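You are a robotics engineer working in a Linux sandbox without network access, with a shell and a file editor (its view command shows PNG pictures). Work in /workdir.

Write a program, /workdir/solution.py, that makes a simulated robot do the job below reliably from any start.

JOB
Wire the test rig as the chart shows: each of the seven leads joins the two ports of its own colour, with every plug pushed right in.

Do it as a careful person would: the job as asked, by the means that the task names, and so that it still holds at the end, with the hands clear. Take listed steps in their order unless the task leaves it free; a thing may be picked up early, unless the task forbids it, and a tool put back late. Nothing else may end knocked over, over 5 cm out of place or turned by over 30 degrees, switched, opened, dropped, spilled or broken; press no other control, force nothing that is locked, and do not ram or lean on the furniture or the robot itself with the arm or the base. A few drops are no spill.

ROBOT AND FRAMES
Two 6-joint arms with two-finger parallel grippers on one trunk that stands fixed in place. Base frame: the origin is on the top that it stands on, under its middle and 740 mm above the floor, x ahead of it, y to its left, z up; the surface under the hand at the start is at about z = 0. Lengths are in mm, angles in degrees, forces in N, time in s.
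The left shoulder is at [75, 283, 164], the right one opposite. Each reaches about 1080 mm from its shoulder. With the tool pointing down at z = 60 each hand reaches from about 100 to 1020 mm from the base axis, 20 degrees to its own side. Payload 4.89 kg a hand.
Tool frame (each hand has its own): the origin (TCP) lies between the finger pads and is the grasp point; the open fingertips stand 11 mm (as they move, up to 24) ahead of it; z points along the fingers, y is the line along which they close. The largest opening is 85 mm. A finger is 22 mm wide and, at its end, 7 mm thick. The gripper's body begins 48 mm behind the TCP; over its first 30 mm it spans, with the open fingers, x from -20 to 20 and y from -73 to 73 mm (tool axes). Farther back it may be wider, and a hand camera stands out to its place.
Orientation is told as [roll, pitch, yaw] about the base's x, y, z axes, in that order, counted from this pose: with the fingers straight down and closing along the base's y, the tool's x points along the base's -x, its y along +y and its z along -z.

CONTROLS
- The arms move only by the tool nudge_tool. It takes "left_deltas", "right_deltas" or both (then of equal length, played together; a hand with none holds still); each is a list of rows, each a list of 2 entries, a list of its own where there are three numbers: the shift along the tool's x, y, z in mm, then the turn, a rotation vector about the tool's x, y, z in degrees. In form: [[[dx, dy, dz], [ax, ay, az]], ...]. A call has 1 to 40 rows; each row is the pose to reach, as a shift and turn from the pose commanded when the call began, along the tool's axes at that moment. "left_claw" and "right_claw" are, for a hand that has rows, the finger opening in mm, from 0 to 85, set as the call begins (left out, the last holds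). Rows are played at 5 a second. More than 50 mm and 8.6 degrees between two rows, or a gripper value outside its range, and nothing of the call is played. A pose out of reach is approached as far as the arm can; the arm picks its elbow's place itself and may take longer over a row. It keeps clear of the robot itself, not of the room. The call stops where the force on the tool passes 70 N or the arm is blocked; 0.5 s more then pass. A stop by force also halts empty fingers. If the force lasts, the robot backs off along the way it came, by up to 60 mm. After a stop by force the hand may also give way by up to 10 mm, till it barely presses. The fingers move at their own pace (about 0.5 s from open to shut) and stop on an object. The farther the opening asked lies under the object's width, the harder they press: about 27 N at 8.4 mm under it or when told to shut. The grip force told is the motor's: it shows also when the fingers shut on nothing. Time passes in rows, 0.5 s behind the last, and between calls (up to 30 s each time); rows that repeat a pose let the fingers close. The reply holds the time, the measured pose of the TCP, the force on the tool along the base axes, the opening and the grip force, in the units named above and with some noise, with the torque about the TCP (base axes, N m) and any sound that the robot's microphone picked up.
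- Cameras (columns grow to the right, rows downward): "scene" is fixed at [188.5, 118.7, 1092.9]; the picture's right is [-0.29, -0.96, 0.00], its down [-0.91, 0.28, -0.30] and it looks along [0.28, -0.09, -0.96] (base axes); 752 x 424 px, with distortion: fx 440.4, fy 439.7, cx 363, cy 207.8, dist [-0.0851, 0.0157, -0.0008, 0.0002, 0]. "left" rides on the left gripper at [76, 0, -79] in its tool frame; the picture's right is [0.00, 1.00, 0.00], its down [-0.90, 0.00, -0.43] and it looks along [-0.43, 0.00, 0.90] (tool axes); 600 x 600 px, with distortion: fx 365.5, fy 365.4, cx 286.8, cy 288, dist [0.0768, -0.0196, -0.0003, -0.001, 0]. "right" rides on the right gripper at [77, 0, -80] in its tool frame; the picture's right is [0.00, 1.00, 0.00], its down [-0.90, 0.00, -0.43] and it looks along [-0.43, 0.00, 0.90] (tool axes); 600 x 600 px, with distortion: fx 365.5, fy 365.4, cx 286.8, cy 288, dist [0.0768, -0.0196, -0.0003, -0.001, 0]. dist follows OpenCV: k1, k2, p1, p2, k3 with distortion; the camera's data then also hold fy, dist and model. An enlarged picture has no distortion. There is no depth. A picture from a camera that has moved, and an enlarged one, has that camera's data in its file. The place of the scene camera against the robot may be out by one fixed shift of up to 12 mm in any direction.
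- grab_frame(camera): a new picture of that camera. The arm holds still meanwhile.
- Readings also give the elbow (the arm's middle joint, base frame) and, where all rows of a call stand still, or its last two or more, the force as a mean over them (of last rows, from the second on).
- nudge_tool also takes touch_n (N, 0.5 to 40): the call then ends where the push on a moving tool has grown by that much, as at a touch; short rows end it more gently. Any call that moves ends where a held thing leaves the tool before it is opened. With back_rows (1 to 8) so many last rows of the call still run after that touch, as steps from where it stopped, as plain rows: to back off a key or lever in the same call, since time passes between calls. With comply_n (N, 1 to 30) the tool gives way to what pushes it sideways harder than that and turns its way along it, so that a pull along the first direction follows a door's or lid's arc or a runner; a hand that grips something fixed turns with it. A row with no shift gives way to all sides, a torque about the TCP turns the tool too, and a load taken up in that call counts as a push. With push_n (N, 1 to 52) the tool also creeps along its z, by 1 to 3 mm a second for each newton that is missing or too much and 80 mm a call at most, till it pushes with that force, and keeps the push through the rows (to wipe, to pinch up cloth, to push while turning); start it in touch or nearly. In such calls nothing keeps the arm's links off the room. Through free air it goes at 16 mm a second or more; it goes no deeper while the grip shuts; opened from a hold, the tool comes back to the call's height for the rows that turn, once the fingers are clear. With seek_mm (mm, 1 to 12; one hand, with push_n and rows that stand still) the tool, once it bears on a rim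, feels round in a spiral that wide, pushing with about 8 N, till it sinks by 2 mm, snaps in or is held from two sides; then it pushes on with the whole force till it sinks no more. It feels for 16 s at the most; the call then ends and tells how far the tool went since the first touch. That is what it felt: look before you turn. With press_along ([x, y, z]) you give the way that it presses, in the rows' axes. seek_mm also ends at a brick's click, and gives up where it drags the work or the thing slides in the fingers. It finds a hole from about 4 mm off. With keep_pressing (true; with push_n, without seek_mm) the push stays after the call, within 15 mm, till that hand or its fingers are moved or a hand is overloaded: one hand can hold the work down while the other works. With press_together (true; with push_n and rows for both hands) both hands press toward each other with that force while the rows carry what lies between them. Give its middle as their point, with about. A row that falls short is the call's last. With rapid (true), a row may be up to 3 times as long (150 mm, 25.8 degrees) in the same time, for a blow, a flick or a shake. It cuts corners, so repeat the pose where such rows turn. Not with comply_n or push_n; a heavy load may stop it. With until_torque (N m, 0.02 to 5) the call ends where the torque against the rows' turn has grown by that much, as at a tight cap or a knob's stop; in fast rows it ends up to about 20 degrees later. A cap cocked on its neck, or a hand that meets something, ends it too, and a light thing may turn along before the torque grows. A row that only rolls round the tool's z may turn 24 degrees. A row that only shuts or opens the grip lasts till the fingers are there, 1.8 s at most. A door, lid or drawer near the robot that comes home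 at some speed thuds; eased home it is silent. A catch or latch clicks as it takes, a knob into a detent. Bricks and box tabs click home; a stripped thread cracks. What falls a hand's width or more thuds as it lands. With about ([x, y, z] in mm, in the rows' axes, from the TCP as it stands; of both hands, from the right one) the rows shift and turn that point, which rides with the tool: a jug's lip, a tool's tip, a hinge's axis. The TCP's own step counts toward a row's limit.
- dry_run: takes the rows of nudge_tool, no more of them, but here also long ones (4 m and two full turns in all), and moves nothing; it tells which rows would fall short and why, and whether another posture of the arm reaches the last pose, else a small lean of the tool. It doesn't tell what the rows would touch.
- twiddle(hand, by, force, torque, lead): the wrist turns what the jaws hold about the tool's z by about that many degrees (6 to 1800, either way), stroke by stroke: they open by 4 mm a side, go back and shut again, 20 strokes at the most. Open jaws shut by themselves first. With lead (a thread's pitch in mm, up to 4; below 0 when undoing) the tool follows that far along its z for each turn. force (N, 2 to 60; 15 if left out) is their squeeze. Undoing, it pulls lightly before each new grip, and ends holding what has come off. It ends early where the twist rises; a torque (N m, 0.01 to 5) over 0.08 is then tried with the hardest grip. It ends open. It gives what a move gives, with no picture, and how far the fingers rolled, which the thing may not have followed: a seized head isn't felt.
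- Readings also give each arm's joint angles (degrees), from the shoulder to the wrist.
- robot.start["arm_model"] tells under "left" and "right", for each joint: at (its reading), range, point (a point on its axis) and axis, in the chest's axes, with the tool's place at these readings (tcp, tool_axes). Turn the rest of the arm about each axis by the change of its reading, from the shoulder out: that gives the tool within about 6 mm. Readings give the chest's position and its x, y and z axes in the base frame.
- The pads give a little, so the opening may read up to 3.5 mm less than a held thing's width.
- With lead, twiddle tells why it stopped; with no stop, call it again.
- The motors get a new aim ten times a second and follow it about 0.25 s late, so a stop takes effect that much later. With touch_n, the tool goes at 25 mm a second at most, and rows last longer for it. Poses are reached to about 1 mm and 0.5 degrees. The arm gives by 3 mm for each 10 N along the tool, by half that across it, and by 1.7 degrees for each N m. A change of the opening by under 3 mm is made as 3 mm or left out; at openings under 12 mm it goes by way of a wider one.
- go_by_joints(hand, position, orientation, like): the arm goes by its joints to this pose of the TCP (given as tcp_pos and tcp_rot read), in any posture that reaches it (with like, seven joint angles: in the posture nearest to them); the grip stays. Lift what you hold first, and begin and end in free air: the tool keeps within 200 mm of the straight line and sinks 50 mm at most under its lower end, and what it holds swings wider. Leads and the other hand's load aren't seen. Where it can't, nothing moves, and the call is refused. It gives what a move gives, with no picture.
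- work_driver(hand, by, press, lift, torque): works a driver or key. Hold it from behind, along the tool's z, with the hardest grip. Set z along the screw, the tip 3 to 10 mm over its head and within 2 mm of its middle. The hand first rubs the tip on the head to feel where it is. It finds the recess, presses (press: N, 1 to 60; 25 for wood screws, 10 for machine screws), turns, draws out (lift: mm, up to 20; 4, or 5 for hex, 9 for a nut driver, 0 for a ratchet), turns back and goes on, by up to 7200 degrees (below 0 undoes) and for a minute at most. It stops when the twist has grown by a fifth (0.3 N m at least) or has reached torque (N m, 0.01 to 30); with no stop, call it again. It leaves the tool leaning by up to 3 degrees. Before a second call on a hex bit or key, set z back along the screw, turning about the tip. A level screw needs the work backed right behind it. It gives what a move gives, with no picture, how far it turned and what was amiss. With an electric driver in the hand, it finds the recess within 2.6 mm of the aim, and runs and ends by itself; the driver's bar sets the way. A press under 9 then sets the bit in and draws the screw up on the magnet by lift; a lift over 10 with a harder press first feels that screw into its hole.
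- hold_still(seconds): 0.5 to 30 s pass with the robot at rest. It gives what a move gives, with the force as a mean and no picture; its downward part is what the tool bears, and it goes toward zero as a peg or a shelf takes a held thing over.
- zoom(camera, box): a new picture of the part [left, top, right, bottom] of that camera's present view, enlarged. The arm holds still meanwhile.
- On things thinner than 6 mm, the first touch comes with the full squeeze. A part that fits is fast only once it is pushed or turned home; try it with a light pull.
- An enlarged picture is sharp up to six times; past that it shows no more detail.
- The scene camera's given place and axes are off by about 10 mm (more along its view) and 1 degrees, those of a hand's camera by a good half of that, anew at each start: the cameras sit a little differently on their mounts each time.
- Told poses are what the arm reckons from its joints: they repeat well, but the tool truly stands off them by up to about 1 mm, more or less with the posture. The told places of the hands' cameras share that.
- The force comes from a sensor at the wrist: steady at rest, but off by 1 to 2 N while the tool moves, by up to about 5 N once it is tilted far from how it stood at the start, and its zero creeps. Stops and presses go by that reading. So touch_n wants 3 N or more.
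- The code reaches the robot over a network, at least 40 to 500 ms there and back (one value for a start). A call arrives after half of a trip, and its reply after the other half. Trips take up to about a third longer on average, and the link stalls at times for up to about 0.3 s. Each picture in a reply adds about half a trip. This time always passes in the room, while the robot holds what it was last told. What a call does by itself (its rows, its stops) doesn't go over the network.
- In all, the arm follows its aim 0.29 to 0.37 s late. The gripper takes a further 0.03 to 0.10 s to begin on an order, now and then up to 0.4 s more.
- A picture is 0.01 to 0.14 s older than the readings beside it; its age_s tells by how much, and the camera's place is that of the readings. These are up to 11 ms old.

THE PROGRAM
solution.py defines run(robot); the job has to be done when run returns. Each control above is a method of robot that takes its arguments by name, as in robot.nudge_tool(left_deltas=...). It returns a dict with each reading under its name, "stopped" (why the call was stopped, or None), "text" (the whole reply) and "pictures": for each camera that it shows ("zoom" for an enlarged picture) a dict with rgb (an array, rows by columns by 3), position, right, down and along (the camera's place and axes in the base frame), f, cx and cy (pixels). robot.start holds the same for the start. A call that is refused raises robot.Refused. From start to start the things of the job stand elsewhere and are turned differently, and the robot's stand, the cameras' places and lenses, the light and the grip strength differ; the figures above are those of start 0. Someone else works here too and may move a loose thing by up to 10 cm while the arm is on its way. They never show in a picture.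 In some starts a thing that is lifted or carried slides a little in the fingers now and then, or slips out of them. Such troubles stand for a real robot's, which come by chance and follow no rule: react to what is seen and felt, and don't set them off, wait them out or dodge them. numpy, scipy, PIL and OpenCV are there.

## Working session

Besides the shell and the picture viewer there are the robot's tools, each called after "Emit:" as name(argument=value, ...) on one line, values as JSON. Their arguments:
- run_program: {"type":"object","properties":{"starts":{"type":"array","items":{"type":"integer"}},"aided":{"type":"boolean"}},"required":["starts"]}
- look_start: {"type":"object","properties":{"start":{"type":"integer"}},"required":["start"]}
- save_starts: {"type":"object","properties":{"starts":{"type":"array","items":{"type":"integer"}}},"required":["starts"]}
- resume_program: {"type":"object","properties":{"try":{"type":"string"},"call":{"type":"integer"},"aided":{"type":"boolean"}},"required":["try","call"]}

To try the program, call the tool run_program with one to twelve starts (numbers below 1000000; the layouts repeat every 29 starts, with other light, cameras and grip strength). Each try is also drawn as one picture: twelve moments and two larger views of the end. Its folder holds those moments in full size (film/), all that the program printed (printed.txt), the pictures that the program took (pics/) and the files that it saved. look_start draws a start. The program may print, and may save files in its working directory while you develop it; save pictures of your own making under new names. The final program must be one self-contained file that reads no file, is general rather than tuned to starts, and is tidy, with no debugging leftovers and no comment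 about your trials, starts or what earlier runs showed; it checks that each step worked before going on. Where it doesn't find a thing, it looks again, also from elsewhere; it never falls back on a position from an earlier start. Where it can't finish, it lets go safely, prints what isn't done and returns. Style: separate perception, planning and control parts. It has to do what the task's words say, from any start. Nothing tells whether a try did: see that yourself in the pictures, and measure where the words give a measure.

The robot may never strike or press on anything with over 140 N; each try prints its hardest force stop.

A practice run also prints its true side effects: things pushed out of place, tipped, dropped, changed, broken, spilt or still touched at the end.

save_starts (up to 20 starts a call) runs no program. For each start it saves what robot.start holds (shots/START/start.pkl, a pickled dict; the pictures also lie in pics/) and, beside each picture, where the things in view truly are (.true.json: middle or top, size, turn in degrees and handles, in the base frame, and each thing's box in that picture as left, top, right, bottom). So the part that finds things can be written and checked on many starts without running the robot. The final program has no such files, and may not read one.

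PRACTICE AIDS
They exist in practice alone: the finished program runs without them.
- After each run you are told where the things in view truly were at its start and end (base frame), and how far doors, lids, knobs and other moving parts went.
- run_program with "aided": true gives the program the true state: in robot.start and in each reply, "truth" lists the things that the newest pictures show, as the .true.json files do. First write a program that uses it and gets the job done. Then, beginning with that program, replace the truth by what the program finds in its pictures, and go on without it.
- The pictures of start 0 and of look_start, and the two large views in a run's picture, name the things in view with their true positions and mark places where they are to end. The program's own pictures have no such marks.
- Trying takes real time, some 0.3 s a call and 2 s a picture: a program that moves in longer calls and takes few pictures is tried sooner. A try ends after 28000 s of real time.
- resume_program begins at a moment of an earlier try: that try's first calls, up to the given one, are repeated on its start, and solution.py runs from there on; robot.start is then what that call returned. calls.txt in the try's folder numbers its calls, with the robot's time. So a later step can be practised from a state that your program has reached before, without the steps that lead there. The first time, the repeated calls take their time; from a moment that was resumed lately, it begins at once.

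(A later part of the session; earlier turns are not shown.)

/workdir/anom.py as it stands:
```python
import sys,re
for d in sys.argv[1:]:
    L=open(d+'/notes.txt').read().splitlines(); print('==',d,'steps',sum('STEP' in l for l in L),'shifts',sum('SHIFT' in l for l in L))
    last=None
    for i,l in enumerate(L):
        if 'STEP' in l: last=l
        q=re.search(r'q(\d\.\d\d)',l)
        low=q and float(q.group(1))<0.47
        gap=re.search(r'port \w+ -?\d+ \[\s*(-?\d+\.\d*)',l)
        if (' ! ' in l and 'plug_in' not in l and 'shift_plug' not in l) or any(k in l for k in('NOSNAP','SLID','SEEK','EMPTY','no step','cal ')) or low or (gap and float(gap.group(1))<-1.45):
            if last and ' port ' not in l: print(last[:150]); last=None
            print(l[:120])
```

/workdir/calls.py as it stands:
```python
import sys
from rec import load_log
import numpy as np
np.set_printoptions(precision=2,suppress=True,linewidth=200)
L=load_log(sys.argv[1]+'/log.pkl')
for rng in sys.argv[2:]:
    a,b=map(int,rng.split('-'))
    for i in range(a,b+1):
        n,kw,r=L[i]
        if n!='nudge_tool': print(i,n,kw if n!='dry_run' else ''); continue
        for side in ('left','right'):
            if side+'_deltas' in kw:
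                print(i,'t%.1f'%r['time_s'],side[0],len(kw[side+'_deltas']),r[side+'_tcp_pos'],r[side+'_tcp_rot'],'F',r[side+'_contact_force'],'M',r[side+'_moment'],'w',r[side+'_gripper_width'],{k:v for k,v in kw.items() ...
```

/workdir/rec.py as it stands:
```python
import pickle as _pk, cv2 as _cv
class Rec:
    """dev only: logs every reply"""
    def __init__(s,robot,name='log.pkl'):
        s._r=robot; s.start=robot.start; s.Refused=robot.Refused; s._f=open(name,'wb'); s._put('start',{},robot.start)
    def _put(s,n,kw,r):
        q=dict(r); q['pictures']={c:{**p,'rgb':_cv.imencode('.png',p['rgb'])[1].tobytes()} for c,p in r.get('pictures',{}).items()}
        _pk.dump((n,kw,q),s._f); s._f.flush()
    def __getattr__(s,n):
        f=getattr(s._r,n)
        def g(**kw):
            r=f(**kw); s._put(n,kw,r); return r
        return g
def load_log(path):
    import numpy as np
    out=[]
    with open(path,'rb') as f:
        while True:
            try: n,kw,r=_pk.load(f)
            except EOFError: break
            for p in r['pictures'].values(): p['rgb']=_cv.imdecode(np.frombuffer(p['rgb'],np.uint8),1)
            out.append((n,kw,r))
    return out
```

Emit:
run_program(starts=[133,143,121,122,130,132,125,139,116,126,136,118])

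```text
start 133: the program ran to its end; ended at 2448 s after 802 calls; force stops 0; side effects: none; picture: runs/033_start133/film.png
truly, at the start (base frame, mm): purple rig lead middle [255.0, 425.0, 2.0]; purple rig plug middle [373.0, 454.0, 5.0], turned -92.0 degrees; purple rig plug middle [371.0, 388.0, 5.0], turned -92.0 degrees; black rig lead middle [162.0, 169.0, 3.0]; black rig plug middle [279.0, 203.0, 5.0], turned -90.0 degrees; black rig plug middle [279.0, 137.0, 5.0], turned -90.0 degrees; yellow rig lead middle [245.0, 82.0, 5.0]; yellow rig plug middle [344.0, 149.0, 6.0], turned -77.0 degrees; yellow rig plug middle [358.0, 85.0, 6.0], turned -77.0 degrees; white rig lead middle [198.0, -32.0, 3.0]; white rig plug middle [285.0, 52.0, 6.0], turned -62.0 degrees; white rig plug middle [317.0, -5.0, 6.0], turned -62.0 degrees; red rig lead middle [230.0, -59.0, 4.0]; red rig plug middle [364.0, -51.0, 6.0], turned -96.0 degrees; red rig plug middle [323.0, -118.0, 6.0], turned -101.0 degrees; blue rig lead middle [113.0, -192.0, 3.0]
truly, at the end (base frame, mm): purple rig lead middle [293.0, 273.0, 20.0]; purple rig plug middle [396.0, 385.0, 41.0], turned -90.0 degrees; purple rig plug middle [396.0, 172.0, 42.0], turned -90.0 degrees; black rig lead middle [311.0, 267.0, 18.0]; black rig plug middle [396.0, 299.0, 42.0], turned -92.0 degrees; black rig plug middle [396.0, 214.0, 42.0], turned -90.0 degrees; yellow rig lead middle [290.0, 45.0, 25.0]; yellow rig plug middle [396.0, 130.0, 42.0], turned -90.0 degrees; yellow rig plug middle [396.0, -22.0, 42.0], turned -91.0 degrees; white rig lead middle [285.0, 12.0, 21.0]; white rig plug middle [396.0, 90.0, 42.0], turned -89.0 degrees; white rig plug middle [396.0,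 -62.0, 42.0], turned -90.0 degrees; red rig lead middle [285.0, -28.0, 23.0]; red rig plug middle [396.0, 50.0, 42.0], turned -90.0 degrees; red rig plug middle [396.0, -102.0, 42.0], turned -90.0 degrees; blue rig lead middle [291.0, -236.0, 23.0]
setback: stopped in row 10 (left hand): the force on the tool changed by as much as was asked; the commanded pose now lies on the row's line, as far along as the tool got
setback: the fingers shut on nothing
setback: the fingers shut on nothing
setback: held like this, the plug leaves the hand no room at the port
All seven leads are plugged in.

start 143: the program ran to its end; ended at 2260 s after 801 calls; force stops 0; side effects: none; picture: runs/033_start143/film.png
truly, at the start (base frame, mm): purple rig lead middle [195.0, 292.0, 3.0]; purple rig plug middle [310.0, 334.0, 5.0], turned -87.0 degrees; purple rig plug middle [315.0, 251.0, 5.0], turned -93.0 degrees; black rig lead middle [290.0, 240.0, 3.0]; black rig plug middle [399.0, 288.0, 5.0], turned -89.0 degrees; black rig plug middle [412.0, 223.0, 5.0], turned -80.0 degrees; yellow rig lead middle [267.0, 101.0, 3.0]; yellow rig plug middle [389.0, 108.0, 6.0], turned -102.0 degrees; yellow rig plug middle [375.0, 43.0, 6.0], turned -102.0 degrees; white rig lead middle [291.0, -83.0, 3.0]; white rig plug middle [401.0, -32.0, 6.0], turned -81.0 degrees; white rig plug middle [412.0, -97.0, 6.0], turned -81.0 degrees; red rig lead middle [283.0, -233.0, 5.0]; red rig plug middle [361.0, -146.0, 6.0], turned -62.0 degrees; red rig plug middle [405.0, -200.0, 6.0], turned -62.0 degrees; blue rig lead middle [279.0, -266.0, 3.0]
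truly, at the end (base frame, mm): purple rig lead middle [341.0, 230.0, 25.0]; purple rig plug middle [446.0, 335.0, 42.0], turned -90.0 degrees; purple rig plug middle [446.0, 122.0, 42.0], turned -91.0 degrees; black rig lead middle [332.0, 205.0, 21.0]; black rig plug middle [446.0, 248.0, 42.0], turned -90.0 degrees; black rig plug middle [446.0, 164.0, 42.0], turned -90.0 degrees; yellow rig lead middle [335.0, 6.0, 22.0]; yellow rig plug middle [446.0, 80.0, 42.0], turned -90.0 degrees; yellow rig plug middle [446.0, -72.0, 42.0], turned -90.0 degrees; white rig lead middle [335.0, -38.0, 21.0]; white rig plug middle [446.0, 40.0, 41.0], turned -90.0 degrees; white rig plug middle [446.0, -112.0, 42.0], turned -90.0 degrees; red rig lead middle [334.0, -76.0, 25.0]; red rig plug middle [446.0, 0.0, 42.0], turned -90.0 degrees; red rig plug middle [446.0, -152.0, 42.0], turned -90.0 degrees; blue rig lead middle [332.0, -281.0, 21.0]
setback: the pin doesn't find the hole
setback: the pin doesn't find the hole
All seven leads are plugged in.

start 121: the program ran to its end; ended at 2246 s after 787 calls; force stops 0; side effects: none; picture: runs/033_start121/film.png
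truly, at the start (base frame, mm): purple rig lead middle [265.0, 398.0, 2.0]; purple rig plug middle [383.0, 370.0, 5.0], turned -119.0 degrees; purple rig plug middle [351.0, 312.0, 5.0], turned -119.0 degrees; black rig lead middle [267.0, 187.0, 3.0]; black rig plug middle [386.0, 211.0, 5.0], turned -94.0 degrees; black rig plug middle [381.0, 145.0, 5.0], turned -94.0 degrees; yellow rig lead middle [274.0, 148.0, 3.0]; yellow rig plug middle [393.0, 176.0, 6.0], turned -92.0 degrees; yellow rig plug middle [390.0, 110.0, 6.0], turned -92.0 degrees; white rig lead middle [250.0, -82.0, 3.0]; white rig plug middle [342.0, -2.0, 6.0], turned -64.0 degrees; white rig plug middle [370.0, -61.0, 6.0], turned -64.0 degrees; red rig lead middle [219.0, -187.0, 3.0]; red rig plug middle [316.0, -114.0, 6.0], turned -69.0 degrees; red rig plug middle [340.0, -175.0, 6.0], turned -69.0 degrees; blue rig lead middle [267.0, -332.0, 3.0]
truly, at the end (base frame, mm): purple rig lead middle [342.0, 230.0, 22.0]; purple rig plug middle [446.0, 335.0, 42.0], turned -89.0 degrees; purple rig plug middle [446.0, 122.0, 42.0], turned -91.0 degrees; black rig lead middle [341.0, 175.0, 21.0]; black rig plug middle [446.0, 248.0, 42.0], turned -89.0 degrees; black rig plug middle [446.0, 164.0, 42.0], turned -90.0 degrees; yellow rig lead middle [337.0, 1.0, 18.0]; yellow rig plug middle [446.0, 80.0, 42.0], turned -90.0 degrees; yellow rig plug middle [446.0, -72.0, 42.0], turned -90.0 degrees; white rig lead middle [372.0, 25.0, 30.0]; white rig plug middle [446.0, 40.0, 42.0], turned -90.0 degrees; white rig plug middle [446.0, -111.0, 42.0], turned -92.0 degrees; red rig lead middle [335.0, -75.0, 22.0]; red rig plug middle [446.0, 0.0, 42.0], turned -90.0 degrees; red rig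 plug middle [446.0, -152.0, 42.0], turned -90.0 degrees; blue rig lead middle [341.0, -286.0, 23.0]
setback: the fingers shut on nothing
setback: the fingers shut on nothing
setback: the fingers shut on nothing
setback: the fingers shut on nothing
setback: stopped in row 13 (left hand): the force on the tool changed by as much as was asked; the commanded pose now lies on the row's line, as far along as the tool got
setback: the pin doesn't find the hole
All seven leads are plugged in.

start 122: the program ran to its end; ended at 1781 s after 668 calls; force stops 0; side effects: none; picture: runs/033_start122/film.png
truly, at the start (base frame, mm): purple rig lead middle [287.0, 335.0, 3.0]; purple rig plug middle [399.0, 386.0, 5.0], turned -79.0 degrees; purple rig plug middle [406.0, 323.0, 5.0], turned -82.0 degrees; black rig lead middle [261.0, 264.0, 4.0]; black rig plug middle [376.0, 278.0, 5.0], turned -103.0 degrees; black rig plug middle [378.0, 216.0, 5.0], turned -99.0 degrees; yellow rig lead middle [286.0, 86.0, 5.0]; yellow rig plug middle [396.0, 136.0, 6.0], turned -82.0 degrees; yellow rig plug middle [405.0, 70.0, 6.0], turned -82.0 degrees; white rig lead middle [198.0, 116.0, 3.0]; white rig plug middle [320.0, 120.0, 6.0], turned -104.0 degrees; white rig plug middle [305.0, 56.0, 6.0], turned -104.0 degrees; red rig lead middle [236.0, -76.0, 3.0]; red rig plug middle [358.0, -78.0, 6.0], turned -107.0 degrees; red rig plug middle [339.0, -141.0, 6.0], turned -107.0 degrees; blue rig lead middle [162.0, -194.0, 3.0]
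truly, at the end (base frame, mm): purple rig lead middle [341.0, 277.0, 21.0]; purple rig plug middle [446.0, 385.0, 42.0], turned -90.0 degrees; purple rig plug middle [446.0, 172.0, 41.0], turned -90.0 degrees; black rig lead middle [337.0, 237.0, 18.0]; black rig plug middle [446.0, 298.0, 42.0], turned -89.0 degrees; black rig plug middle [446.0, 214.0, 42.0], turned -90.0 degrees; yellow rig lead middle [337.0, 40.0, 22.0]; yellow rig plug middle [446.0, 130.0, 42.0], turned -89.0 degrees; yellow rig plug middle [446.0, -22.0, 42.0], turned -90.0 degrees; white rig lead middle [335.0, 22.0, 25.0]; white rig plug middle [446.0, 90.0, 42.0], turned -90.0 degrees; white rig plug middle [446.0, -62.0, 42.0], turned -91.0 degrees; red rig lead middle [338.0, -44.0, 22.0]; red rig plug middle [446.0, 50.0, 42.0], turned -89.0 degrees; red rig plug middle [446.0, -102.0, 42.0], turned -90.0 degrees; blue rig lead middle [332.0, -234.0, 21.0]
setback: the fingers shut on nothing
setback: the fingers shut on nothing
setback: the fingers shut on nothing
setback: the fingers shut on nothing
All seven leads are plugged in.

start 130: the program ran to its end; ended at 2496 s after 960 calls; force stops 0; side effects: none; picture: runs/033_start130/film.png
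truly, at the start (base frame, mm): purple rig lead middle [238.0, 289.0, 3.0]; purple rig plug middle [328.0, 375.0, 5.0], turned -58.0 degrees; purple rig plug middle [353.0, 313.0, 5.0], turned -58.0 degrees; black rig lead middle [243.0, 228.0, 5.0]; black rig plug middle [361.0, 235.0, 5.0], turned -98.0 degrees; black rig plug middle [357.0, 220.0, 5.0], turned -82.0 degrees; yellow rig lead middle [246.0, 161.0, 3.0]; yellow rig plug middle [362.0, 156.0, 6.0], turned -108.0 degrees; yellow rig plug middle [354.0, 97.0, 6.0], turned -108.0 degrees; white rig lead middle [300.0, 49.0, 3.0]; white rig plug middle [419.0, 91.0, 6.0], turned -97.0 degrees; white rig plug middle [411.0, 26.0, 6.0], turned -97.0 degrees; red rig lead middle [271.0, -60.0, 3.0]; red rig plug middle [393.0, -52.0, 6.0], turned -102.0 degrees; red rig plug middle [379.0, -116.0, 6.0], turned -102.0 degrees; blue rig lead middle [256.0, -288.0, 6.0]
truly, at the end (base frame, mm): purple rig lead middle [342.0, 288.0, 23.0]; purple rig plug middle [446.0, 385.0, 42.0], turned -91.0 degrees; purple rig plug middle [445.0, 173.0, 41.0], turned -93.0 degrees; black rig lead middle [340.0, 266.0, 24.0]; black rig plug middle [446.0, 214.0, 42.0], turned -90.0 degrees; black rig plug middle [446.0, 298.0, 42.0], turned -90.0 degrees; yellow rig lead middle [335.0, 57.0, 23.0]; yellow rig plug middle [446.0, 130.0, 42.0], turned -90.0 degrees; yellow rig plug middle [446.0, -22.0, 42.0], turned -90.0 degrees; white rig lead middle [338.0, -4.0, 22.0]; white rig plug middle [446.0, 90.0, 42.0], turned -90.0 degrees; white rig plug middle [446.0, -62.0, 42.0], turned -90.0 degrees; red rig lead middle [336.0, -18.0, 21.0]; red rig plug middle [446.0, 50.0, 42.0], turned -90.0 degrees; red rig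 plug middle [446.0, -102.0, 42.0], turned -90.0 degrees; blue rig lead middle [334.0, -232.0, 23.0]
setback: the fingers hold something else than the plug's body
setback: the fingers shut on nothing
setback: the fingers shut on nothing
setback: the fingers shut on nothing
setback: the fingers shut on nothing
setback: the fingers shut on nothing
setback: the fingers shut on nothing
setback: the fingers hold something else than the plug's body
setback: the fingers shut on nothing
setback: the fingers shut on nothing
setback: the fingers hold something else than the plug's body
setback: the fingers hold something else than the plug's body
All seven leads are plugged in.

start 132: the program ran to its end; ended at 1528 s after 584 calls; force stops 0; side effects: none; picture: runs/033_start132/film.png
truly, at the start (base frame, mm): purple rig lead middle [303.0, 472.0, 3.0]; purple rig plug middle [418.0, 431.0, 5.0], turned -126.0 degrees; purple rig plug middle [378.0, 377.0, 5.0], turned -126.0 degrees; black rig lead middle [325.0, 374.0, 3.0]; black rig plug middle [446.0, 378.0, 5.0], turned -104.0 degrees; black rig plug middle [430.0, 314.0, 5.0], turned -104.0 degrees; yellow rig lead middle [338.0, 171.0, 3.0]; yellow rig plug middle [456.0, 194.0, 6.0], turned -93.0 degrees; yellow rig plug middle [453.0, 130.0, 6.0], turned -96.0 degrees; white rig lead middle [324.0, 54.0, 3.0]; white rig plug middle [445.0, 81.0, 6.0], turned -91.0 degrees; white rig plug middle [438.0, 16.0, 6.0], turned -97.0 degrees; red rig lead middle [303.0, -75.0, 3.0]; red rig plug middle [428.0, -49.0, 6.0], turned -94.0 degrees; red rig plug middle [412.0, -114.0, 6.0], turned -89.0 degrees; blue rig lead middle [219.0, -127.0, 4.0]
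truly, at the end (base frame, mm): purple rig lead middle [391.0, 329.0, 25.0]; purple rig plug middle [496.0, 435.0, 42.0], turned -90.0 degrees; purple rig plug middle [496.0, 222.0, 42.0], turned -90.0 degrees; black rig lead middle [382.0, 304.0, 21.0]; black rig plug middle [496.0, 348.0, 42.0], turned -90.0 degrees; black rig plug middle [496.0, 264.0, 42.0], turned -90.0 degrees; yellow rig lead middle [385.0, 106.0, 22.0]; yellow rig plug middle [496.0, 180.0, 42.0], turned -90.0 degrees; yellow rig plug middle [496.0, 28.0, 42.0], turned -90.0 degrees; white rig lead middle [385.0, 61.0, 21.0]; white rig plug middle [496.0, 140.0, 42.0], turned -90.0 degrees; white rig plug middle [496.0, -12.0, 42.0], turned -90.0 degrees; red rig lead middle [386.0, 15.0, 22.0]; red rig plug middle [496.0, 100.0, 42.0], turned -90.0 degrees; red rig plug middle [496.0, -52.0, 42.0], turned -89.0 degrees; blue rig lead middle [381.0, -185.0, 22.0]
setback: the pin doesn't find the hole
All seven leads are plugged in.

start 125: the program ran to its end; ended at 1426 s after 594 calls; force stops 0; side effects: none; picture: runs/033_start125/film.png
truly, at the start (base frame, mm): purple rig lead middle [290.0, 366.0, 2.0]; purple rig plug middle [394.0, 428.0, 5.0], turned -75.0 degrees; purple rig plug middle [411.0, 364.0, 5.0], turned -75.0 degrees; black rig lead middle [258.0, 277.0, 3.0]; black rig plug middle [373.0, 317.0, 5.0], turned -87.0 degrees; black rig plug middle [377.0, 251.0, 5.0], turned -86.0 degrees; yellow rig lead middle [292.0, 246.0, 4.0]; yellow rig plug middle [408.0, 284.0, 6.0], turned -88.0 degrees; yellow rig plug middle [411.0, 218.0, 6.0], turned -87.0 degrees; white rig lead middle [287.0, 132.0, 3.0]; white rig plug middle [409.0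, 137.0, 6.0], turned -103.0 degrees; white rig plug middle [394.0, 73.0, 6.0], turned -103.0 degrees; red rig lead middle [282.0, -63.0, 3.0]; red rig plug middle [387.0, -9.0, 6.0], turned -81.0 degrees; red rig plug middle [407.0, -72.0, 6.0], turned -79.0 degrees; blue rig lead middle [216.0, -94.0, 4.0]
truly, at the end (base frame, mm): purple rig lead middle [341.0, 329.0, 23.0]; purple rig plug middle [446.0, 435.0, 42.0], turned -90.0 degrees; purple rig plug middle [446.0, 222.0, 41.0], turned -90.0 degrees; black rig lead middle [337.0, 287.0, 19.0]; black rig plug middle [446.0, 347.0, 42.0], turned -88.0 degrees; black rig plug middle [446.0, 264.0, 41.0], turned -91.0 degrees; yellow rig lead middle [335.0, 102.0, 22.0]; yellow rig plug middle [446.0, 180.0, 42.0], turned -90.0 degrees; yellow rig plug middle [446.0, 28.0, 42.0], turned -89.0 degrees; white rig lead middle [335.0, 63.0, 22.0]; white rig plug middle [446.0, 140.0, 42.0], turned -90.0 degrees; white rig plug middle [446.0, -12.0, 42.0], turned -90.0 degrees; red rig lead middle [339.0, 11.0, 21.0]; red rig plug middle [446.0, 100.0, 42.0], turned -91.0 degrees; red rig plug middle [446.0, -52.0, 42.0], turned -90.0 degrees; blue rig lead middle [331.0, -185.0, 22.0]
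All seven leads are plugged in.

start 139: the program ran to its end; ended at 2315 s after 875 calls; force stops 0; side effects: none; picture: runs/033_start139/film.png
truly, at the start (base frame, mm): purple rig lead middle [282.0, 357.0, 2.0]; purple rig plug middle [402.0, 380.0, 5.0], turned -95.0 degrees; purple rig plug middle [396.0, 314.0, 5.0], turned -95.0 degrees; black rig lead middle [324.0, 137.0, 3.0]; black rig plug middle [447.0, 170.0, 5.0], turned -89.0 degrees; black rig plug middle [434.0, 103.0, 5.0], turned -87.0 degrees; yellow rig lead middle [278.0, 82.0, 4.0]; yellow rig plug middle [387.0, 137.0, 6.0], turned -78.0 degrees; yellow rig plug middle [400.0, 73.0, 6.0], turned -80.0 degrees; white rig lead middle [311.0, -60.0, 3.0]; white rig plug middle [399.0, 25.0, 6.0], turned -62.0 degrees; white rig plug middle [430.0, -33.0, 6.0], turned -62.0 degrees; red rig lead middle [341.0, -153.0, 3.0]; red rig plug middle [442.0, -85.0, 6.0], turned -72.0 degrees; red rig plug middle [463.0, -147.0, 6.0], turned -72.0 degrees; blue rig lead middle [344.0, -218.0, 6.0]
truly, at the end (base frame, mm): purple rig lead middle [391.0, 278.0, 23.0]; purple rig plug middle [496.0, 384.0, 42.0], turned -88.0 degrees; purple rig plug middle [496.0, 172.0, 42.0], turned -90.0 degrees; black rig lead middle [397.0, 211.0, 24.0]; black rig plug middle [496.0, 297.0, 42.0], turned -86.0 degrees; black rig plug middle [496.0, 214.0, 42.0], turned -90.0 degrees; yellow rig lead middle [390.0, 78.0, 21.0]; yellow rig plug middle [496.0, 130.0, 42.0], turned -91.0 degrees; yellow rig plug middle [496.0, -22.0, 42.0], turned -91.0 degrees; white rig lead middle [385.0, 13.0, 21.0]; white rig plug middle [496.0, 90.0, 42.0], turned -90.0 degrees; white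 rig plug middle [496.0, -62.0, 42.0], turned -90.0 degrees; red rig lead middle [385.0, -26.0, 23.0]; red rig plug middle [496.0, 50.0, 42.0], turned -90.0 degrees; red rig plug middle [496.0, -102.0, 42.0], turned -90.0 degrees; blue rig lead middle [383.0, -236.0, 22.0]
setback: stopped in row 8 (left hand): the held thing left the tool; the commanded pose is now the measured one
setback: the fingers shut on nothing
setback: the fingers shut on nothing
setback: the fingers shut on nothing
setback: no plug lies there
Not done: the leads black

start 116: the program ran to its end; ended at 1427 s after 564 calls; force stops 0; side effects: none; picture: runs/033_start116/film.png
truly, at the start (base frame, mm): purple rig lead middle [346.0, 410.0, 2.0]; purple rig plug middle [463.0, 443.0, 5.0], turned -90.0 degrees; purple rig plug middle [462.0, 377.0, 5.0], turned -90.0 degrees; black rig lead middle [342.0, 260.0, 3.0]; black rig plug middle [458.0, 296.0, 5.0], turned -88.0 degrees; black rig plug middle [460.0, 230.0, 5.0], turned -88.0 degrees; yellow rig lead middle [275.0, 161.0, 3.0]; yellow rig plug middle [397.0, 160.0, 6.0], turned -106.0 degrees; yellow rig plug middle [378.0, 96.0, 6.0], turned -106.0 degrees; white rig lead middle [336.0, 21.0, 3.0]; white rig plug middle [458.0, 26.0, 6.0], turned -103.0 degrees; white rig plug middle [442.0, -39.0, 6.0], turned -103.0 degrees; red rig lead middle [229.0, -114.0, 3.0]; red rig plug middle [339.0, -61.0, 6.0], turned -80.0 degrees; red rig plug middle [350.0, -126.0, 6.0], turned -80.0 degrees; blue rig lead middle [262.0, -222.0, 4.0]
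truly, at the end (base frame, mm): purple rig lead middle [391.0, 280.0, 27.0]; purple rig plug middle [496.0, 385.0, 43.0], turned -90.0 degrees; purple rig plug middle [496.0, 173.0, 42.0], turned -92.0 degrees; black rig lead middle [382.0, 256.0, 21.0]; black rig plug middle [496.0, 298.0, 42.0], turned -90.0 degrees; black rig plug middle [496.0, 214.0, 42.0], turned -90.0 degrees; yellow rig lead middle [385.0, 58.0, 21.0]; yellow rig plug middle [496.0, 130.0, 42.0], turned -90.0 degrees; yellow rig plug middle [496.0, -22.0, 42.0], turned -91.0 degrees; white rig lead middle [385.0, 14.0, 22.0]; white rig plug middle [496.0, 90.0, 42.0], turned -90.0 degrees; white rig plug middle [496.0, -62.0, 42.0], turned -90.0 degrees; red rig lead middle [385.0, -25.0, 23.0]; red rig plug middle [496.0, 50.0, 42.0], turned -90.0 degrees; red rig plug middle [496.0, -102.0, 42.0], turned -90.0 degrees; blue rig lead middle [382.0, -231.0, 21.0]
All seven leads are plugged in.

start 126: the program ran to its end; ended at 1419 s after 527 calls; force stops 0; side effects: none; picture: runs/033_start126/film.png
truly, at the start (base frame, mm): purple rig lead middle [225.0, 245.0, 3.0]; purple rig plug middle [329.0, 306.0, 5.0], turned -78.0 degrees; purple rig plug middle [346.0, 248.0, 5.0], turned -76.0 degrees; black rig lead middle [336.0, 256.0, 3.0]; black rig plug middle [453.0, 290.0, 5.0], turned -90.0 degrees; black rig plug middle [453.0, 224.0, 5.0], turned -90.0 degrees; yellow rig lead middle [348.0, 126.0, 3.0]; yellow rig plug middle [468.0, 146.0, 6.0], turned -97.0 degrees; yellow rig plug middle [461.0, 81.0, 6.0], turned -95.0 degrees; white rig lead middle [255.0, 125.0, 4.0]; white rig plug middle [384.0, 98.0, 6.0], turned -109.0 degrees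; white rig plug middle [338.0, 58.0, 6.0], turned -107.0 degrees; red rig lead middle [273.0, -11.0, 3.0]; red rig plug middle [395.0, -7.0, 6.0], turned -104.0 degrees; red rig plug middle [379.0, -71.0, 6.0], turned -104.0 degrees; blue rig lead middle [356.0, -250.0, 3.0]
truly, at the end (base frame, mm): purple rig lead middle [391.0, 280.0, 25.0]; purple rig plug middle [496.0, 385.0, 42.0], turned -90.0 degrees; purple rig plug middle [496.0, 172.0, 42.0], turned -90.0 degrees; black rig lead middle [382.0, 250.0, 20.0]; black rig plug middle [496.0, 298.0, 41.0], turned -90.0 degrees; black rig plug middle [496.0, 214.0, 41.0], turned -90.0 degrees; yellow rig lead middle [385.0, 53.0, 22.0]; yellow rig plug middle [496.0, 130.0, 42.0], turned -90.0 degrees; yellow rig plug middle [496.0, -22.0, 42.0], turned -90.0 degrees; white rig lead middle [384.0, 12.0, 24.0]; white rig plug middle [496.0, 90.0, 42.0], turned -89.0 degrees; white rig plug middle [496.0, -62.0, 42.0], turned -90.0 degrees; red rig lead middle [385.0, -26.0, 21.0]; red rig plug middle [496.0, 50.0, 42.0], turned -90.0 degrees; red rig plug middle [496.0, -102.0, 42.0], turned -90.0 degrees; blue rig lead middle [382.0, -235.0, 22.0]
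All seven leads are plugged in.

start 136: the program ran to its end; ended at 1616 s after 556 calls; force stops 0; side effects: none; picture: runs/033_start136/film.png
truly, at the start (base frame, mm): purple rig lead middle [311.0, 466.0, 2.0]; purple rig plug middle [429.0, 436.0, 5.0], turned -120.0 degrees; purple rig plug middle [396.0, 379.0, 5.0], turned -120.0 degrees; black rig lead middle [336.0, 227.0, 4.0]; black rig plug middle [437.0, 303.0, 5.0], turned -65.0 degrees; black rig plug middle [451.0, 241.0, 5.0], turned -66.0 degrees; yellow rig lead middle [345.0, 163.0, 3.0]; yellow rig plug middle [460.0, 195.0, 6.0], turned -90.0 degrees; yellow rig plug middle [465.0, 132.0, 6.0], turned -90.0 degrees; white rig lead middle [232.0, 165.0, 4.0]; white rig plug middle [348.0, 148.0, 6.0], turned -109.0 degrees; white rig plug middle [335.0, 97.0, 6.0], turned -114.0 degrees; red rig lead middle [304.0, -12.0, 3.0]; red rig plug middle [405.0, 55.0, 6.0], turned -72.0 degrees; red rig plug middle [426.0, -7.0, 6.0], turned -72.0 degrees; blue rig lead middle [282.0, -204.0, 3.0]
truly, at the end (base frame, mm): purple rig lead middle [391.0, 330.0, 26.0]; purple rig plug middle [496.0, 435.0, 42.0], turned -90.0 degrees; purple rig plug middle [496.0, 222.0, 42.0], turned -90.0 degrees; black rig lead middle [382.0, 298.0, 22.0]; black rig plug middle [496.0, 348.0, 42.0], turned -90.0 degrees; black rig plug middle [496.0, 264.0, 42.0], turned -90.0 degrees; yellow rig lead middle [385.0, 103.0, 22.0]; yellow rig plug middle [496.0, 180.0, 42.0], turned -90.0 degrees; yellow rig plug middle [496.0, 28.0, 42.0], turned -90.0 degrees; white rig lead middle [385.0, 63.0, 23.0]; white rig plug middle [496.0, 140.0, 42.0], turned -90.0 degrees; white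 rig plug middle [496.0, -12.0, 42.0], turned -90.0 degrees; red rig lead middle [385.0, 22.0, 21.0]; red rig plug middle [496.0, 100.0, 42.0], turned -90.0 degrees; red rig plug middle [496.0, -52.0, 42.0], turned -90.0 degrees; blue rig lead middle [391.0, -174.0, 23.0]
All seven leads are plugged in.

start 118: the program ran to its end; ended at 1853 s after 693 calls; force stops 0; side effects: none; picture: runs/033_start118/film.png
truly, at the start (base frame, mm): purple rig lead middle [299.0, 477.0, 2.0]; purple rig plug middle [416.0, 508.0, 5.0], turned -91.0 degrees; purple rig plug middle [415.0, 442.0, 5.0], turned -91.0 degrees; black rig lead middle [277.0, 291.0, 3.0]; black rig plug middle [394.0, 323.0, 5.0], turned -90.0 degrees; black rig plug middle [394.0, 257.0, 5.0], turned -96.0 degrees; yellow rig lead middle [260.0, 131.0, 3.0]; yellow rig plug middle [378.0, 161.0, 6.0], turned -92.0 degrees; yellow rig plug middle [376.0, 95.0, 6.0], turned -92.0 degrees; white rig lead middle [167.0, 212.0, 3.0]; white rig plug middle [279.0, 203.0, 6.0], turned -109.0 degrees; white rig plug middle [280.0, 155.0, 6.0], turned -114.0 degrees; red rig lead middle [171.0, 6.0, 3.0]; red rig plug middle [287.0, 39.0, 6.0], turned -89.0 degrees; red rig plug middle [289.0, -26.0, 6.0], turned -94.0 degrees; blue rig lead middle [249.0, -82.0, 3.0]
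truly, at the end (base frame, mm): purple rig lead middle [422.0, 390.0, 11.0]; purple rig plug middle [445.0, 484.0, 43.0], turned -86.0 degrees; black rig lead middle [331.0, 357.0, 22.0]; black rig plug middle [446.0, 398.0, 42.0], turned -90.0 degrees; black rig plug middle [446.0, 314.0, 42.0], turned -90.0 degrees; yellow rig lead middle [335.0, 152.0, 20.0]; yellow rig plug middle [446.0, 230.0, 42.0], turned -90.0 degrees; yellow rig plug middle [446.0, 78.0, 42.0], turned -90.0 degrees; white rig lead middle [334.0, 116.0, 24.0]; white rig plug middle [446.0, 190.0, 42.0], turned -90.0 degrees; white rig plug middle [446.0, 38.0, 42.0], turned -90.0 degrees; red rig lead middle [335.0, 72.0, 22.0]; red rig plug middle [446.0, 150.0, 42.0], turned -90.0 degrees; red rig plug middle [446.0, -2.0, 42.0], turned -90.0 degrees; blue rig lead middle [332.0, -129.0, 21.0]; blue rig plug middle [446.0, -86.0, 42.0], turned -90.0 degrees
setback: the pin doesn't find the hole
setback: no plug lies there
Not done: the leads purple
```

```bash
cd /workdir; python3 anom.py runs/033_start139 runs/033_start118 | cut -c1-170; echo; tail -45 runs/033_start139/notes.txt | cut -c1-150
```

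```text
== runs/033_start139 steps 25 shifts 8
  81 cal [('left', 0.19, 0.01, []), ('right', 0.19, 0.74, [])]
  90 STEP t144 purple [416.5 378.2] yaw -5 sc 0.95 -> 385 tilt 12 open 26 cost 0.5 sb 19 entry [0. 0.]
 109   SEEK [-0.3  0.2 -1. ] stopped in row 3 (left hand): it sank and bears again, or is held from two sides; the comma
 290 STEP t632 white [453.4 -43.7] yaw -21 sc 0.73 -> -62 tilt 12 open 21 cost 0.5 sb 19 entry [0. 0.]
 304   again 0.49 [-0.5 -0.4  0.6] [3.9 0.1] 0.63 SLID
 461 STEP t1046 purple [419.4 295.5] yaw -31 sc 0.95 -> 172 tilt 12 open 26 cost 0.5 sb 19 entry [0. 0.]
 475   again 0.46 [ 0.7 -0.3  0.3] [4.1 0.3] 0.54 SLID
 493 STEP t1116 black [452.3 277.6] yaw 44 sc 0.93 -> 298 tilt 12 open 20 cost 0.5 sb 19 entry [0. 0.]
 511   SEEK [ 0.5 -1.4 -0.2] stopped in row 3 (left hand): it sank and bears again, or is held from two sides; the comma
 575   port black 214 EMPTY q0.47
 526 STEP t1187 green [ 337.9 -225.3] yaw 73 sc 0.84 -> -143 tilt 12 open 13 cost 13.2 sb 16 entry [15.   7.8]
 588 no step
 597 STEP t1464 black [514.4 218.9] yaw 2 sc 0.54 ('SHIFT', array([-60.,   0.,   0.])) tilt 20 open 17 cost 44.8 sb 58 entry [-28.7  12.3]
 605  ! grip the fingers shut on nothing
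 607  ! SLACK [445.7 211.5  65.7] [-1.2 -0.2  0.2] stopped in row 4 (left hand): the force on the tool changed 
 617 no step
 619   port black 214 EMPTY q0.41
 628 no step
 637 no step
 646 no step
 655 no step
 657   port black 214 EMPTY q0.43
 666 STEP t1695 black [346.5 178.1] yaw -111 sc 0.45 -> 214 tilt 12 open 20 cost 0.8 sb 19 entry [0. 0.]
 671   find [-1.  -2.8  1.4] [-28.5   5.1] q0.38
 675  ! grip the fingers shut on nothing
 686 STEP t1752 black [346.6 177.5] yaw -110 sc 0.44 -> 214 tilt 12 open 20 cost 15.6 sb 25 entry [-3.8  1.4]
 691   find [-1.2 -3.3  0.9] [-24.4   5.1] q0.40
 695  ! grip the fingers shut on nothing
 769 STEP t1971 black [327.5 179.3] yaw -115 sc 0.46 ('SHIFT', array([-30.,   0.,   0.])) tilt 0 open 20 cost 24.4 sb 16 entry [-3.6  1.7]
 790 no step
 799 no step
 808 STEP t2090 black [338.9 219.8] yaw 80 sc 0.46 ('SHIFT', array([-30.,   0.,   0.])) tilt 0 open 20 cost 24.0 sb 16 entry [-2.9  6.6]
 829 no step
 838 no step
 840   port black 214 EMPTY q0.48
 849 STEP t2215 black [325.5 179. ] yaw -115 sc 0.47 -> 214 tilt 12 open 20 cost 25.4 sb 22 entry [0. 0.]
 854   find [  5.3 -12.    0.8] [  1.5 -15.6] q0.29
 865 no step
 874 no step
== runs/033_start118 steps 17 shifts 2
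  81 cal [('left', 0.21, 0.25, []), ('right', 0.15, 1.03, [])]
 151 STEP t318 black [407.3 324.7] yaw 1 sc 0.92 -> 400 tilt 12 open 20 cost 0.5 sb 19 entry [0. 0.]
 170   SEEK [-0.5 -0.7  0.5] stopped in row 3 (left hand): it sank and bears again, or is held from two sides; the comma
 213 STEP t464 purple [429.4 443.6] yaw -1 sc 0.96 -> 274 tilt 12 open 26 cost 0.5 sb 19 entry [0. 0.]
 232   SEEK [-0.2  0.1  0.3] stopped in row 3 (left hand): it sank and bears again, or is held from two sides; the comma
 233  ! start_in the pin doesn't find the hole
 418 STEP t980 purple [426.5 495.8] yaw 21 sc 0.83 -> 274 tilt 12 open 26 cost 4.6 sb 22 entry [-8.6 22.4]
 423   find [-2.5 -4.   0.6] [-20.1 -28.7] q0.25
 550 STEP t1331 white [330.1 135.3] yaw -43 sc 0.72 -> 40 tilt 12 open 21 cost 2.5 sb 19 entry [ 3.8 12.9]
 578 no step
 587 no step
 589   port purple 274 EMPTY q0.25
 598 no step
 607 no step
 616 no step
 625 no step
 627   port purple 274 EMPTY q0.26
 636 no step
 645 no step
 654 no step
 663 no step
 665   port purple 274 EMPTY q0.26
 674 no step
 683 no step
 692 no step

 571   port yellow 130 [0.2 0.3 0.3] [0.6 0.2] q0.64
 573   port purple 172 [ 0.1 -0.  -0.2] [-1.3 -0.3] q0.57
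 575   port black 214 EMPTY q0.47
 577   port black 298 [ 0.5 -0.2 -0.2] [-1.3 -1.2] q0.53
 579   port purple 385 [ 0.  -0.3 -0.5] [-2.   1.7] q0.52
 588 no step
 597 STEP t1464 black [514.4 218.9] yaw 2 sc 0.54 ('SHIFT', array([-60.,   0.,   0.])) tilt 20 open 17 cost 44.8 sb 58 entry [-28.7  12.3]
 605  ! grip the fingers shut on nothing
 605  ! shift_plug the fingers shut on nothing
 607  ! SLACK [445.7 211.5  65.7] [-1.2 -0.2  0.2] stopped in row 4 (left hand): the force on the tool changed 
 617 no step
 619   port black 214 EMPTY q0.41
 628 no step
 637 no step
 646 no step
 655 no step
 657   port black 214 EMPTY q0.43
 666 STEP t1695 black [346.5 178.1] yaw -111 sc 0.45 -> 214 tilt 12 open 20 cost 0.8 sb 19 entry [0. 0.]
 671   find [-1.  -2.8  1.4] [-28.5   5.1] q0.38
 675  ! grip the fingers shut on nothing
 675  ! plug_in the fingers shut on nothing
 686 STEP t1752 black [346.6 177.5] yaw -110 sc 0.44 -> 214 tilt 12 open 20 cost 15.6 sb 25 entry [-3.8  1.4]
 691   find [-1.2 -3.3  0.9] [-24.4   5.1] q0.40
 695  ! grip the fingers shut on nothing
 695  ! plug_in the fingers shut on nothing
 706 STEP t1808 black [346.5 178.1] yaw -111 sc 0.44 ('SHIFT', array([-30.,   0.,   0.])) tilt 0 open 20 cost 25.6 sb 12 entry [-3.7  1.4]
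 714   grip z 0.0 w 3.2 tilt 0 28.9
 727 STEP t1865 black [343.3 212.5] yaw 91 sc 0.54 ('SHIFT', array([-30.,   0.,   0.])) tilt 0 open 20 cost 23.8 sb 16 entry [0. 0.]
 735   grip z 0.2 w 2.9 tilt 0 28.7
 748 STEP t1919 black [346.  219.9] yaw 76 sc 0.49 ('SHIFT', array([-30.,   0.,   0.])) tilt 0 open 20 cost 23.5 sb 16 entry [-3.9  1. ]
 756   grip z 0.2 w 2.9 tilt 0 28.6
 769 STEP t1971 black [327.5 179.3] yaw -115 sc 0.46 ('SHIFT', array([-30.,   0.,   0.])) tilt 0 open 20 cost 24.4 sb 16 entry [-3.6  1.7]
 777   grip z 0.1 w 3.2 tilt 0 28.8
 790 no step
 799 no step
 808 STEP t2090 black [338.9 219.8] yaw 80 sc 0.46 ('SHIFT', array([-30.,   0.,   0.])) tilt 0 open 20 cost 24.0 sb 16 entry [-2.9  6.6]
 816   grip z 0.3 w 2.9 tilt 0 28.4
 829 no step
 838 no step
 840   port black 214 EMPTY q0.48
 849 STEP t2215 black [325.5 179. ] yaw -115 sc 0.47 -> 214 tilt 12 open 20 cost 25.4 sb 22 entry [0. 0.]
 854   find [  5.3 -12.    0.8] [  1.5 -15.6] q0.29
 854  ! plug_in no plug lies there
 865 no step
 874 no step
```

```bash
cd /workdir && grep -n -A9 "STEP.*purple" runs/033_start118/notes.txt | cut -c1-170 | head -90; tail -30 runs/033_start118/notes.txt | cut -c1-150
```

```text
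31: 213 STEP t464 purple [429.4 443.6] yaw -1 sc 0.96 -> 274 tilt 12 open 26 cost 0.5 sb 19 entry [0. 0.]
32- 218   find [-0.8  0.   0.3] [-1.7  0.1] q0.53
33- 222   grip z 1.1 w 16.1 tilt 10 32.9
34- 223   fit [0.  1.1 0. ] [-1.6  0.2] q0.57
35- 230   again 0.5 [0.6 0.2 3.9] [9.3 0.2] 0.52 
36- 232   SEEK [-0.2  0.1  0.3] stopped in row 3 (left hand): it sank and bears again, or is held from two sides; the commanded pose is now the measured one
37- 233  ! start_in the pin doesn't find the hole
38- 238  ! plug_in the pin doesn't find the hole
39: 247 STEP t560 purple [427.9 508. ] yaw 18 sc 0.96 -> 487 tilt 12 open 26 cost 0.5 sb 19 entry [0. 0.]
40- 252   find [-0.5 -0.4  0.3] [-1.4 -0.6] q0.54
41- 256   grip z 1.1 w 16.1 tilt 11 33.0
42- 257   fit [-0.4  1.3 -0. ] [-1.5 -0.1] q0.56
43- 261   again 0.52 [ 0.3 -0.3 -0.5] [0.3 0.1] 0.53 
44- 262   start 3.0 [-11.1   2.3   2.3]
45- 266   push [10, 18] over 0.3 ['snap'] 
46- 275 STEP t626 yellow [390.5  95.1] yaw -1 sc 0.87 -> 80 tilt 12 open 21 cost 0.5 sb 19 entry [0. 0.]
47- 280   find [-0.4  0.9  0.4] [ 0.2 -0.1] q0.63
48- 284   grip z 1.5 w 11.2 tilt 12 32.9
--
60: 334 STEP t769 purple [433.1 447.6] yaw 13 sc 0.95 ('SHIFT', array([-50.,  60.,   0.])) tilt 0 open 17 cost 37.9 sb 50 entry [-2.2  7.7]
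61- 342   grip z 0.2 w 3.1 tilt 0 32.8
62- 355 STEP t827 green [ 414.4 -215.3] yaw 1 sc 0.90 -> -44 tilt 12 open 19 cost 0.5 sb 19 entry [0. 0.]
63- 361   find [ 0.1 -0.2  1. ] [-1.1 -0.4] q0.57
64- 365   grip z 1.1 w 9.1 tilt 11 32.8
65- 366   fit [ 0.  -0.2  0. ] [-0.6  0.3] q0.57
66- 373   again 0.57 [ 0.2 -0.3  0.2] [-0.1 -0.8] 0.58 
67- 374   start 4.7 [-7.1  2.3  2.1]
68- 380   push [19, 23, 23, 29] over 1.5 ['snap'] 
69- 389 STEP t909 white [290.8 199.4] yaw -21 sc 0.70 -> 192 tilt 8 open 21 cost 2.7 sb 19 entry [2.8 7.5]
--
76: 418 STEP t980 purple [426.5 495.8] yaw 21 sc 0.83 -> 274 tilt 12 open 26 cost 4.6 sb 22 entry [-8.6 22.4]
77- 423   find [-2.5 -4.   0.6] [-20.1 -28.7] q0.25
78- 423  ! plug_in no plug lies there
79- 434 STEP t1033 blue [ 369.3 -186.7] yaw -34 sc 0.92 -> -181 tilt 21 open 30 cost 2.8 sb 19 entry [0. 0.]
80- 440   find [-0.9 -0.8  1. ] [-1.   0.6] q0.58
81- 444   grip z 0.8 w 20.0 tilt 20 32.7
82- 445   fit [ 0.3 -0.8  0. ] [-0.9 -0. ] q0.65
83- 449   again 0.62 [ 0.5  0.3 -0.2] [ 0.9 -0. ] 0.62 
84- 450   start 3.3 [-11.1   1.4   3.7]
85- 454   push [12, 17] over 0.0 ['snap'] 
 505   grip z 0.8 w 11.7 tilt 13 33.0
 506   fit [ 0.4 -0.5  0.2] [ 1.1 -0.3] q0.52
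 513   again 0.56 [ 1.2  0.2 -0.9] [-0.5  0.3] 0.57 
 514   start 3.5 [-8.7 -0.4  2.8]
 519   push [16, 17, 26] over 1.2 ['snap'] 
 528 STEP t1270 white [292.2 126.9] yaw -61 sc 0.67 ('SHIFT', array([40., 20.,  0.])) tilt 0 open 15 cost 34.4 sb 8 entry [24.5 13.5]
 536   grip z 0.5 w 11.7 tilt 0 33.0
 550 STEP t1331 white [330.1 135.3] yaw -43 sc 0.72 -> 40 tilt 12 open 21 cost 2.5 sb 19 entry [ 3.8 12.9]
 555   find [1.5 1.2 0.3] [-1.9 -0.6] q0.60
 559   grip z 1.5 w 11.2 tilt 10 32.6
 560   fit [0.2 0.4 0. ] [-1.5  0.1] q0.70
 564   again 0.63 [-0.4  0.8  0.3] [-0.1  0. ] 0.63 
 565   start 5.2 [-6.7 -2.1  1.3]
 569   push [10, 17] over 1.3 ['snap'] 
 578 no step
 587 no step
 589   port purple 274 EMPTY q0.25
 598 no step
 607 no step
 616 no step
 625 no step
 627   port purple 274 EMPTY q0.26
 636 no step
 645 no step
 654 no step
 663 no step
 665   port purple 274 EMPTY q0.26
 674 no step
 683 no step
 692 no step
```

View /workdir/runs/033_start118/film.png

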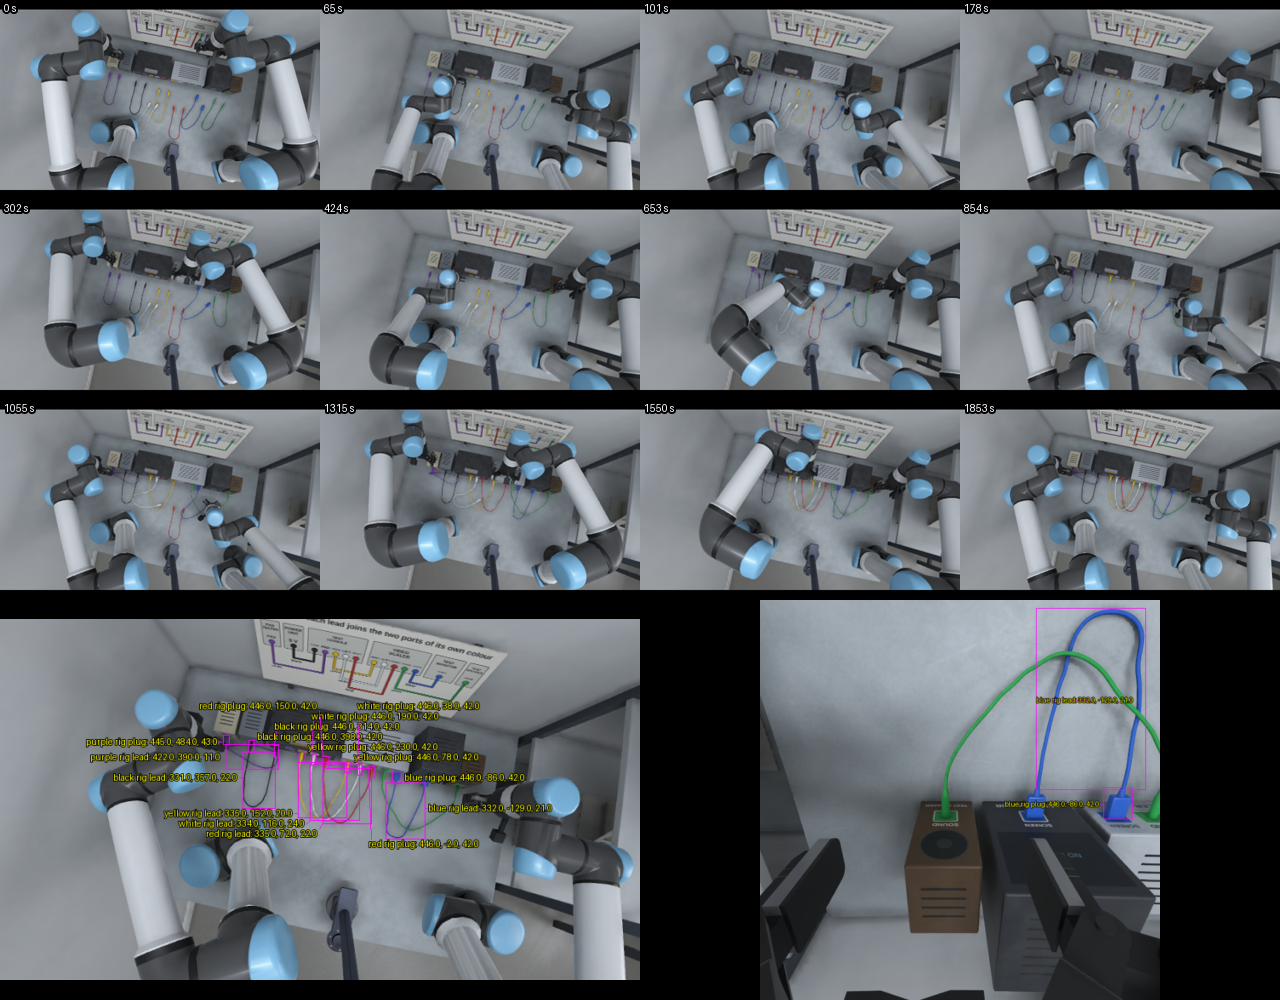

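```bash
cd /workdir && python3 calls.py runs/033_start118 419-426 | cut -c1-200; python3 - <<'E'
from rec import load_log
import cv2,numpy as np
L=load_log('runs/033_start118/log.pkl')
idx=[i for i in range(325,440) if L[i][2]['pictures'] and L[i][1].get('camera')=='left']
print(idx)
pick=[i for i in idx if i in (327,411,423,427,430)]+[571]
ims=[]
for i in pick:
    im=list(L[i][2]['pictures'].values())[0]['rgb'][...,::-1].copy(); im=cv2.resize(im,(600,600)); cv2.putText(im,str(i),(5,25),0,0.8,(0,255,255),2); ims.append(im)
while len(ims)<6: ims.append(0*ims[0])
im=np.vstack([np.hstack(ims[:3]),np.hstack(ims[3:])])
cv2.imwrite('v/a.png',(255*(im/255.)**0.8).astype(np.uint8))
E
```

```text
419 dry_run 
420 t986.3 l 10 [392.7, 508.2, 83.7] [-0.1, -12.1, 21.1] F [0.5, -0.4, 0.1] M [0.06, 0.05, 0.04] w 0.0 {'left_claw': 0.0}  
421 t989.7 l 9 [400.5, 487.2, 42.6] [0.2, -12.1, 21.0] F [-1.8, 2.5, 0.0] M [-0.13, 0.13, 0.01] w 0.0 {'touch_n': 7.0}  
422 t991.0 l 2 [400.8, 487.8, 42.3] [0.1, -11.9, 21.3] F [-1.7, 7.2, -1.1] M [-0.03, 0.14, 0.12] w 25.5 {'left_claw': 26.0}  
423 zoom {'camera': 'left', 'box': [184, 239, 381, 436]}
424 t997.2 l 2 [400.4, 489.4, 42.1] [0.3, -12.0, 21.0] F [-0.9, 8.0, -0.9] M [-0.02, 0.18, 0.15] w 33.5 {'left_claw': 33.5}  
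425 t1000.8 l 5 [394.7, 487.4, 111.6] [0.1, -12.0, 20.8] F [0.5, 0.4, -0.3] M [-0.06, 0.03, 0.0] w 33.5 {'touch_n': 8.0}  
426 t1016.8 l 10 [369.7, 442.0, 250.2] [-0.2, 24.8, 0.1] F [-0.9, 0.1, -1.3] M [-0.01, -0.06, 0.05] w 84.8 {'touch_n': 10.0, 'left_claw': 85.0, 'right_claw': 85.0}  
426 t1016.8 r 10 [369.7, 86.6, 249.4] [-0.1, 24.8, 0.1] F [-1.8, -2.6, -0.9] M [0.33, -0.22, -0.12] w 85.3 {'touch_n': 10.0, 'left_claw': 85.0, 'right_claw': 85.0}  
[327, 330, 333, 348, 351, 354, 382, 385, 388, 394, 399, 404, 411, 414, 417, 423, 427, 430, 433]
```

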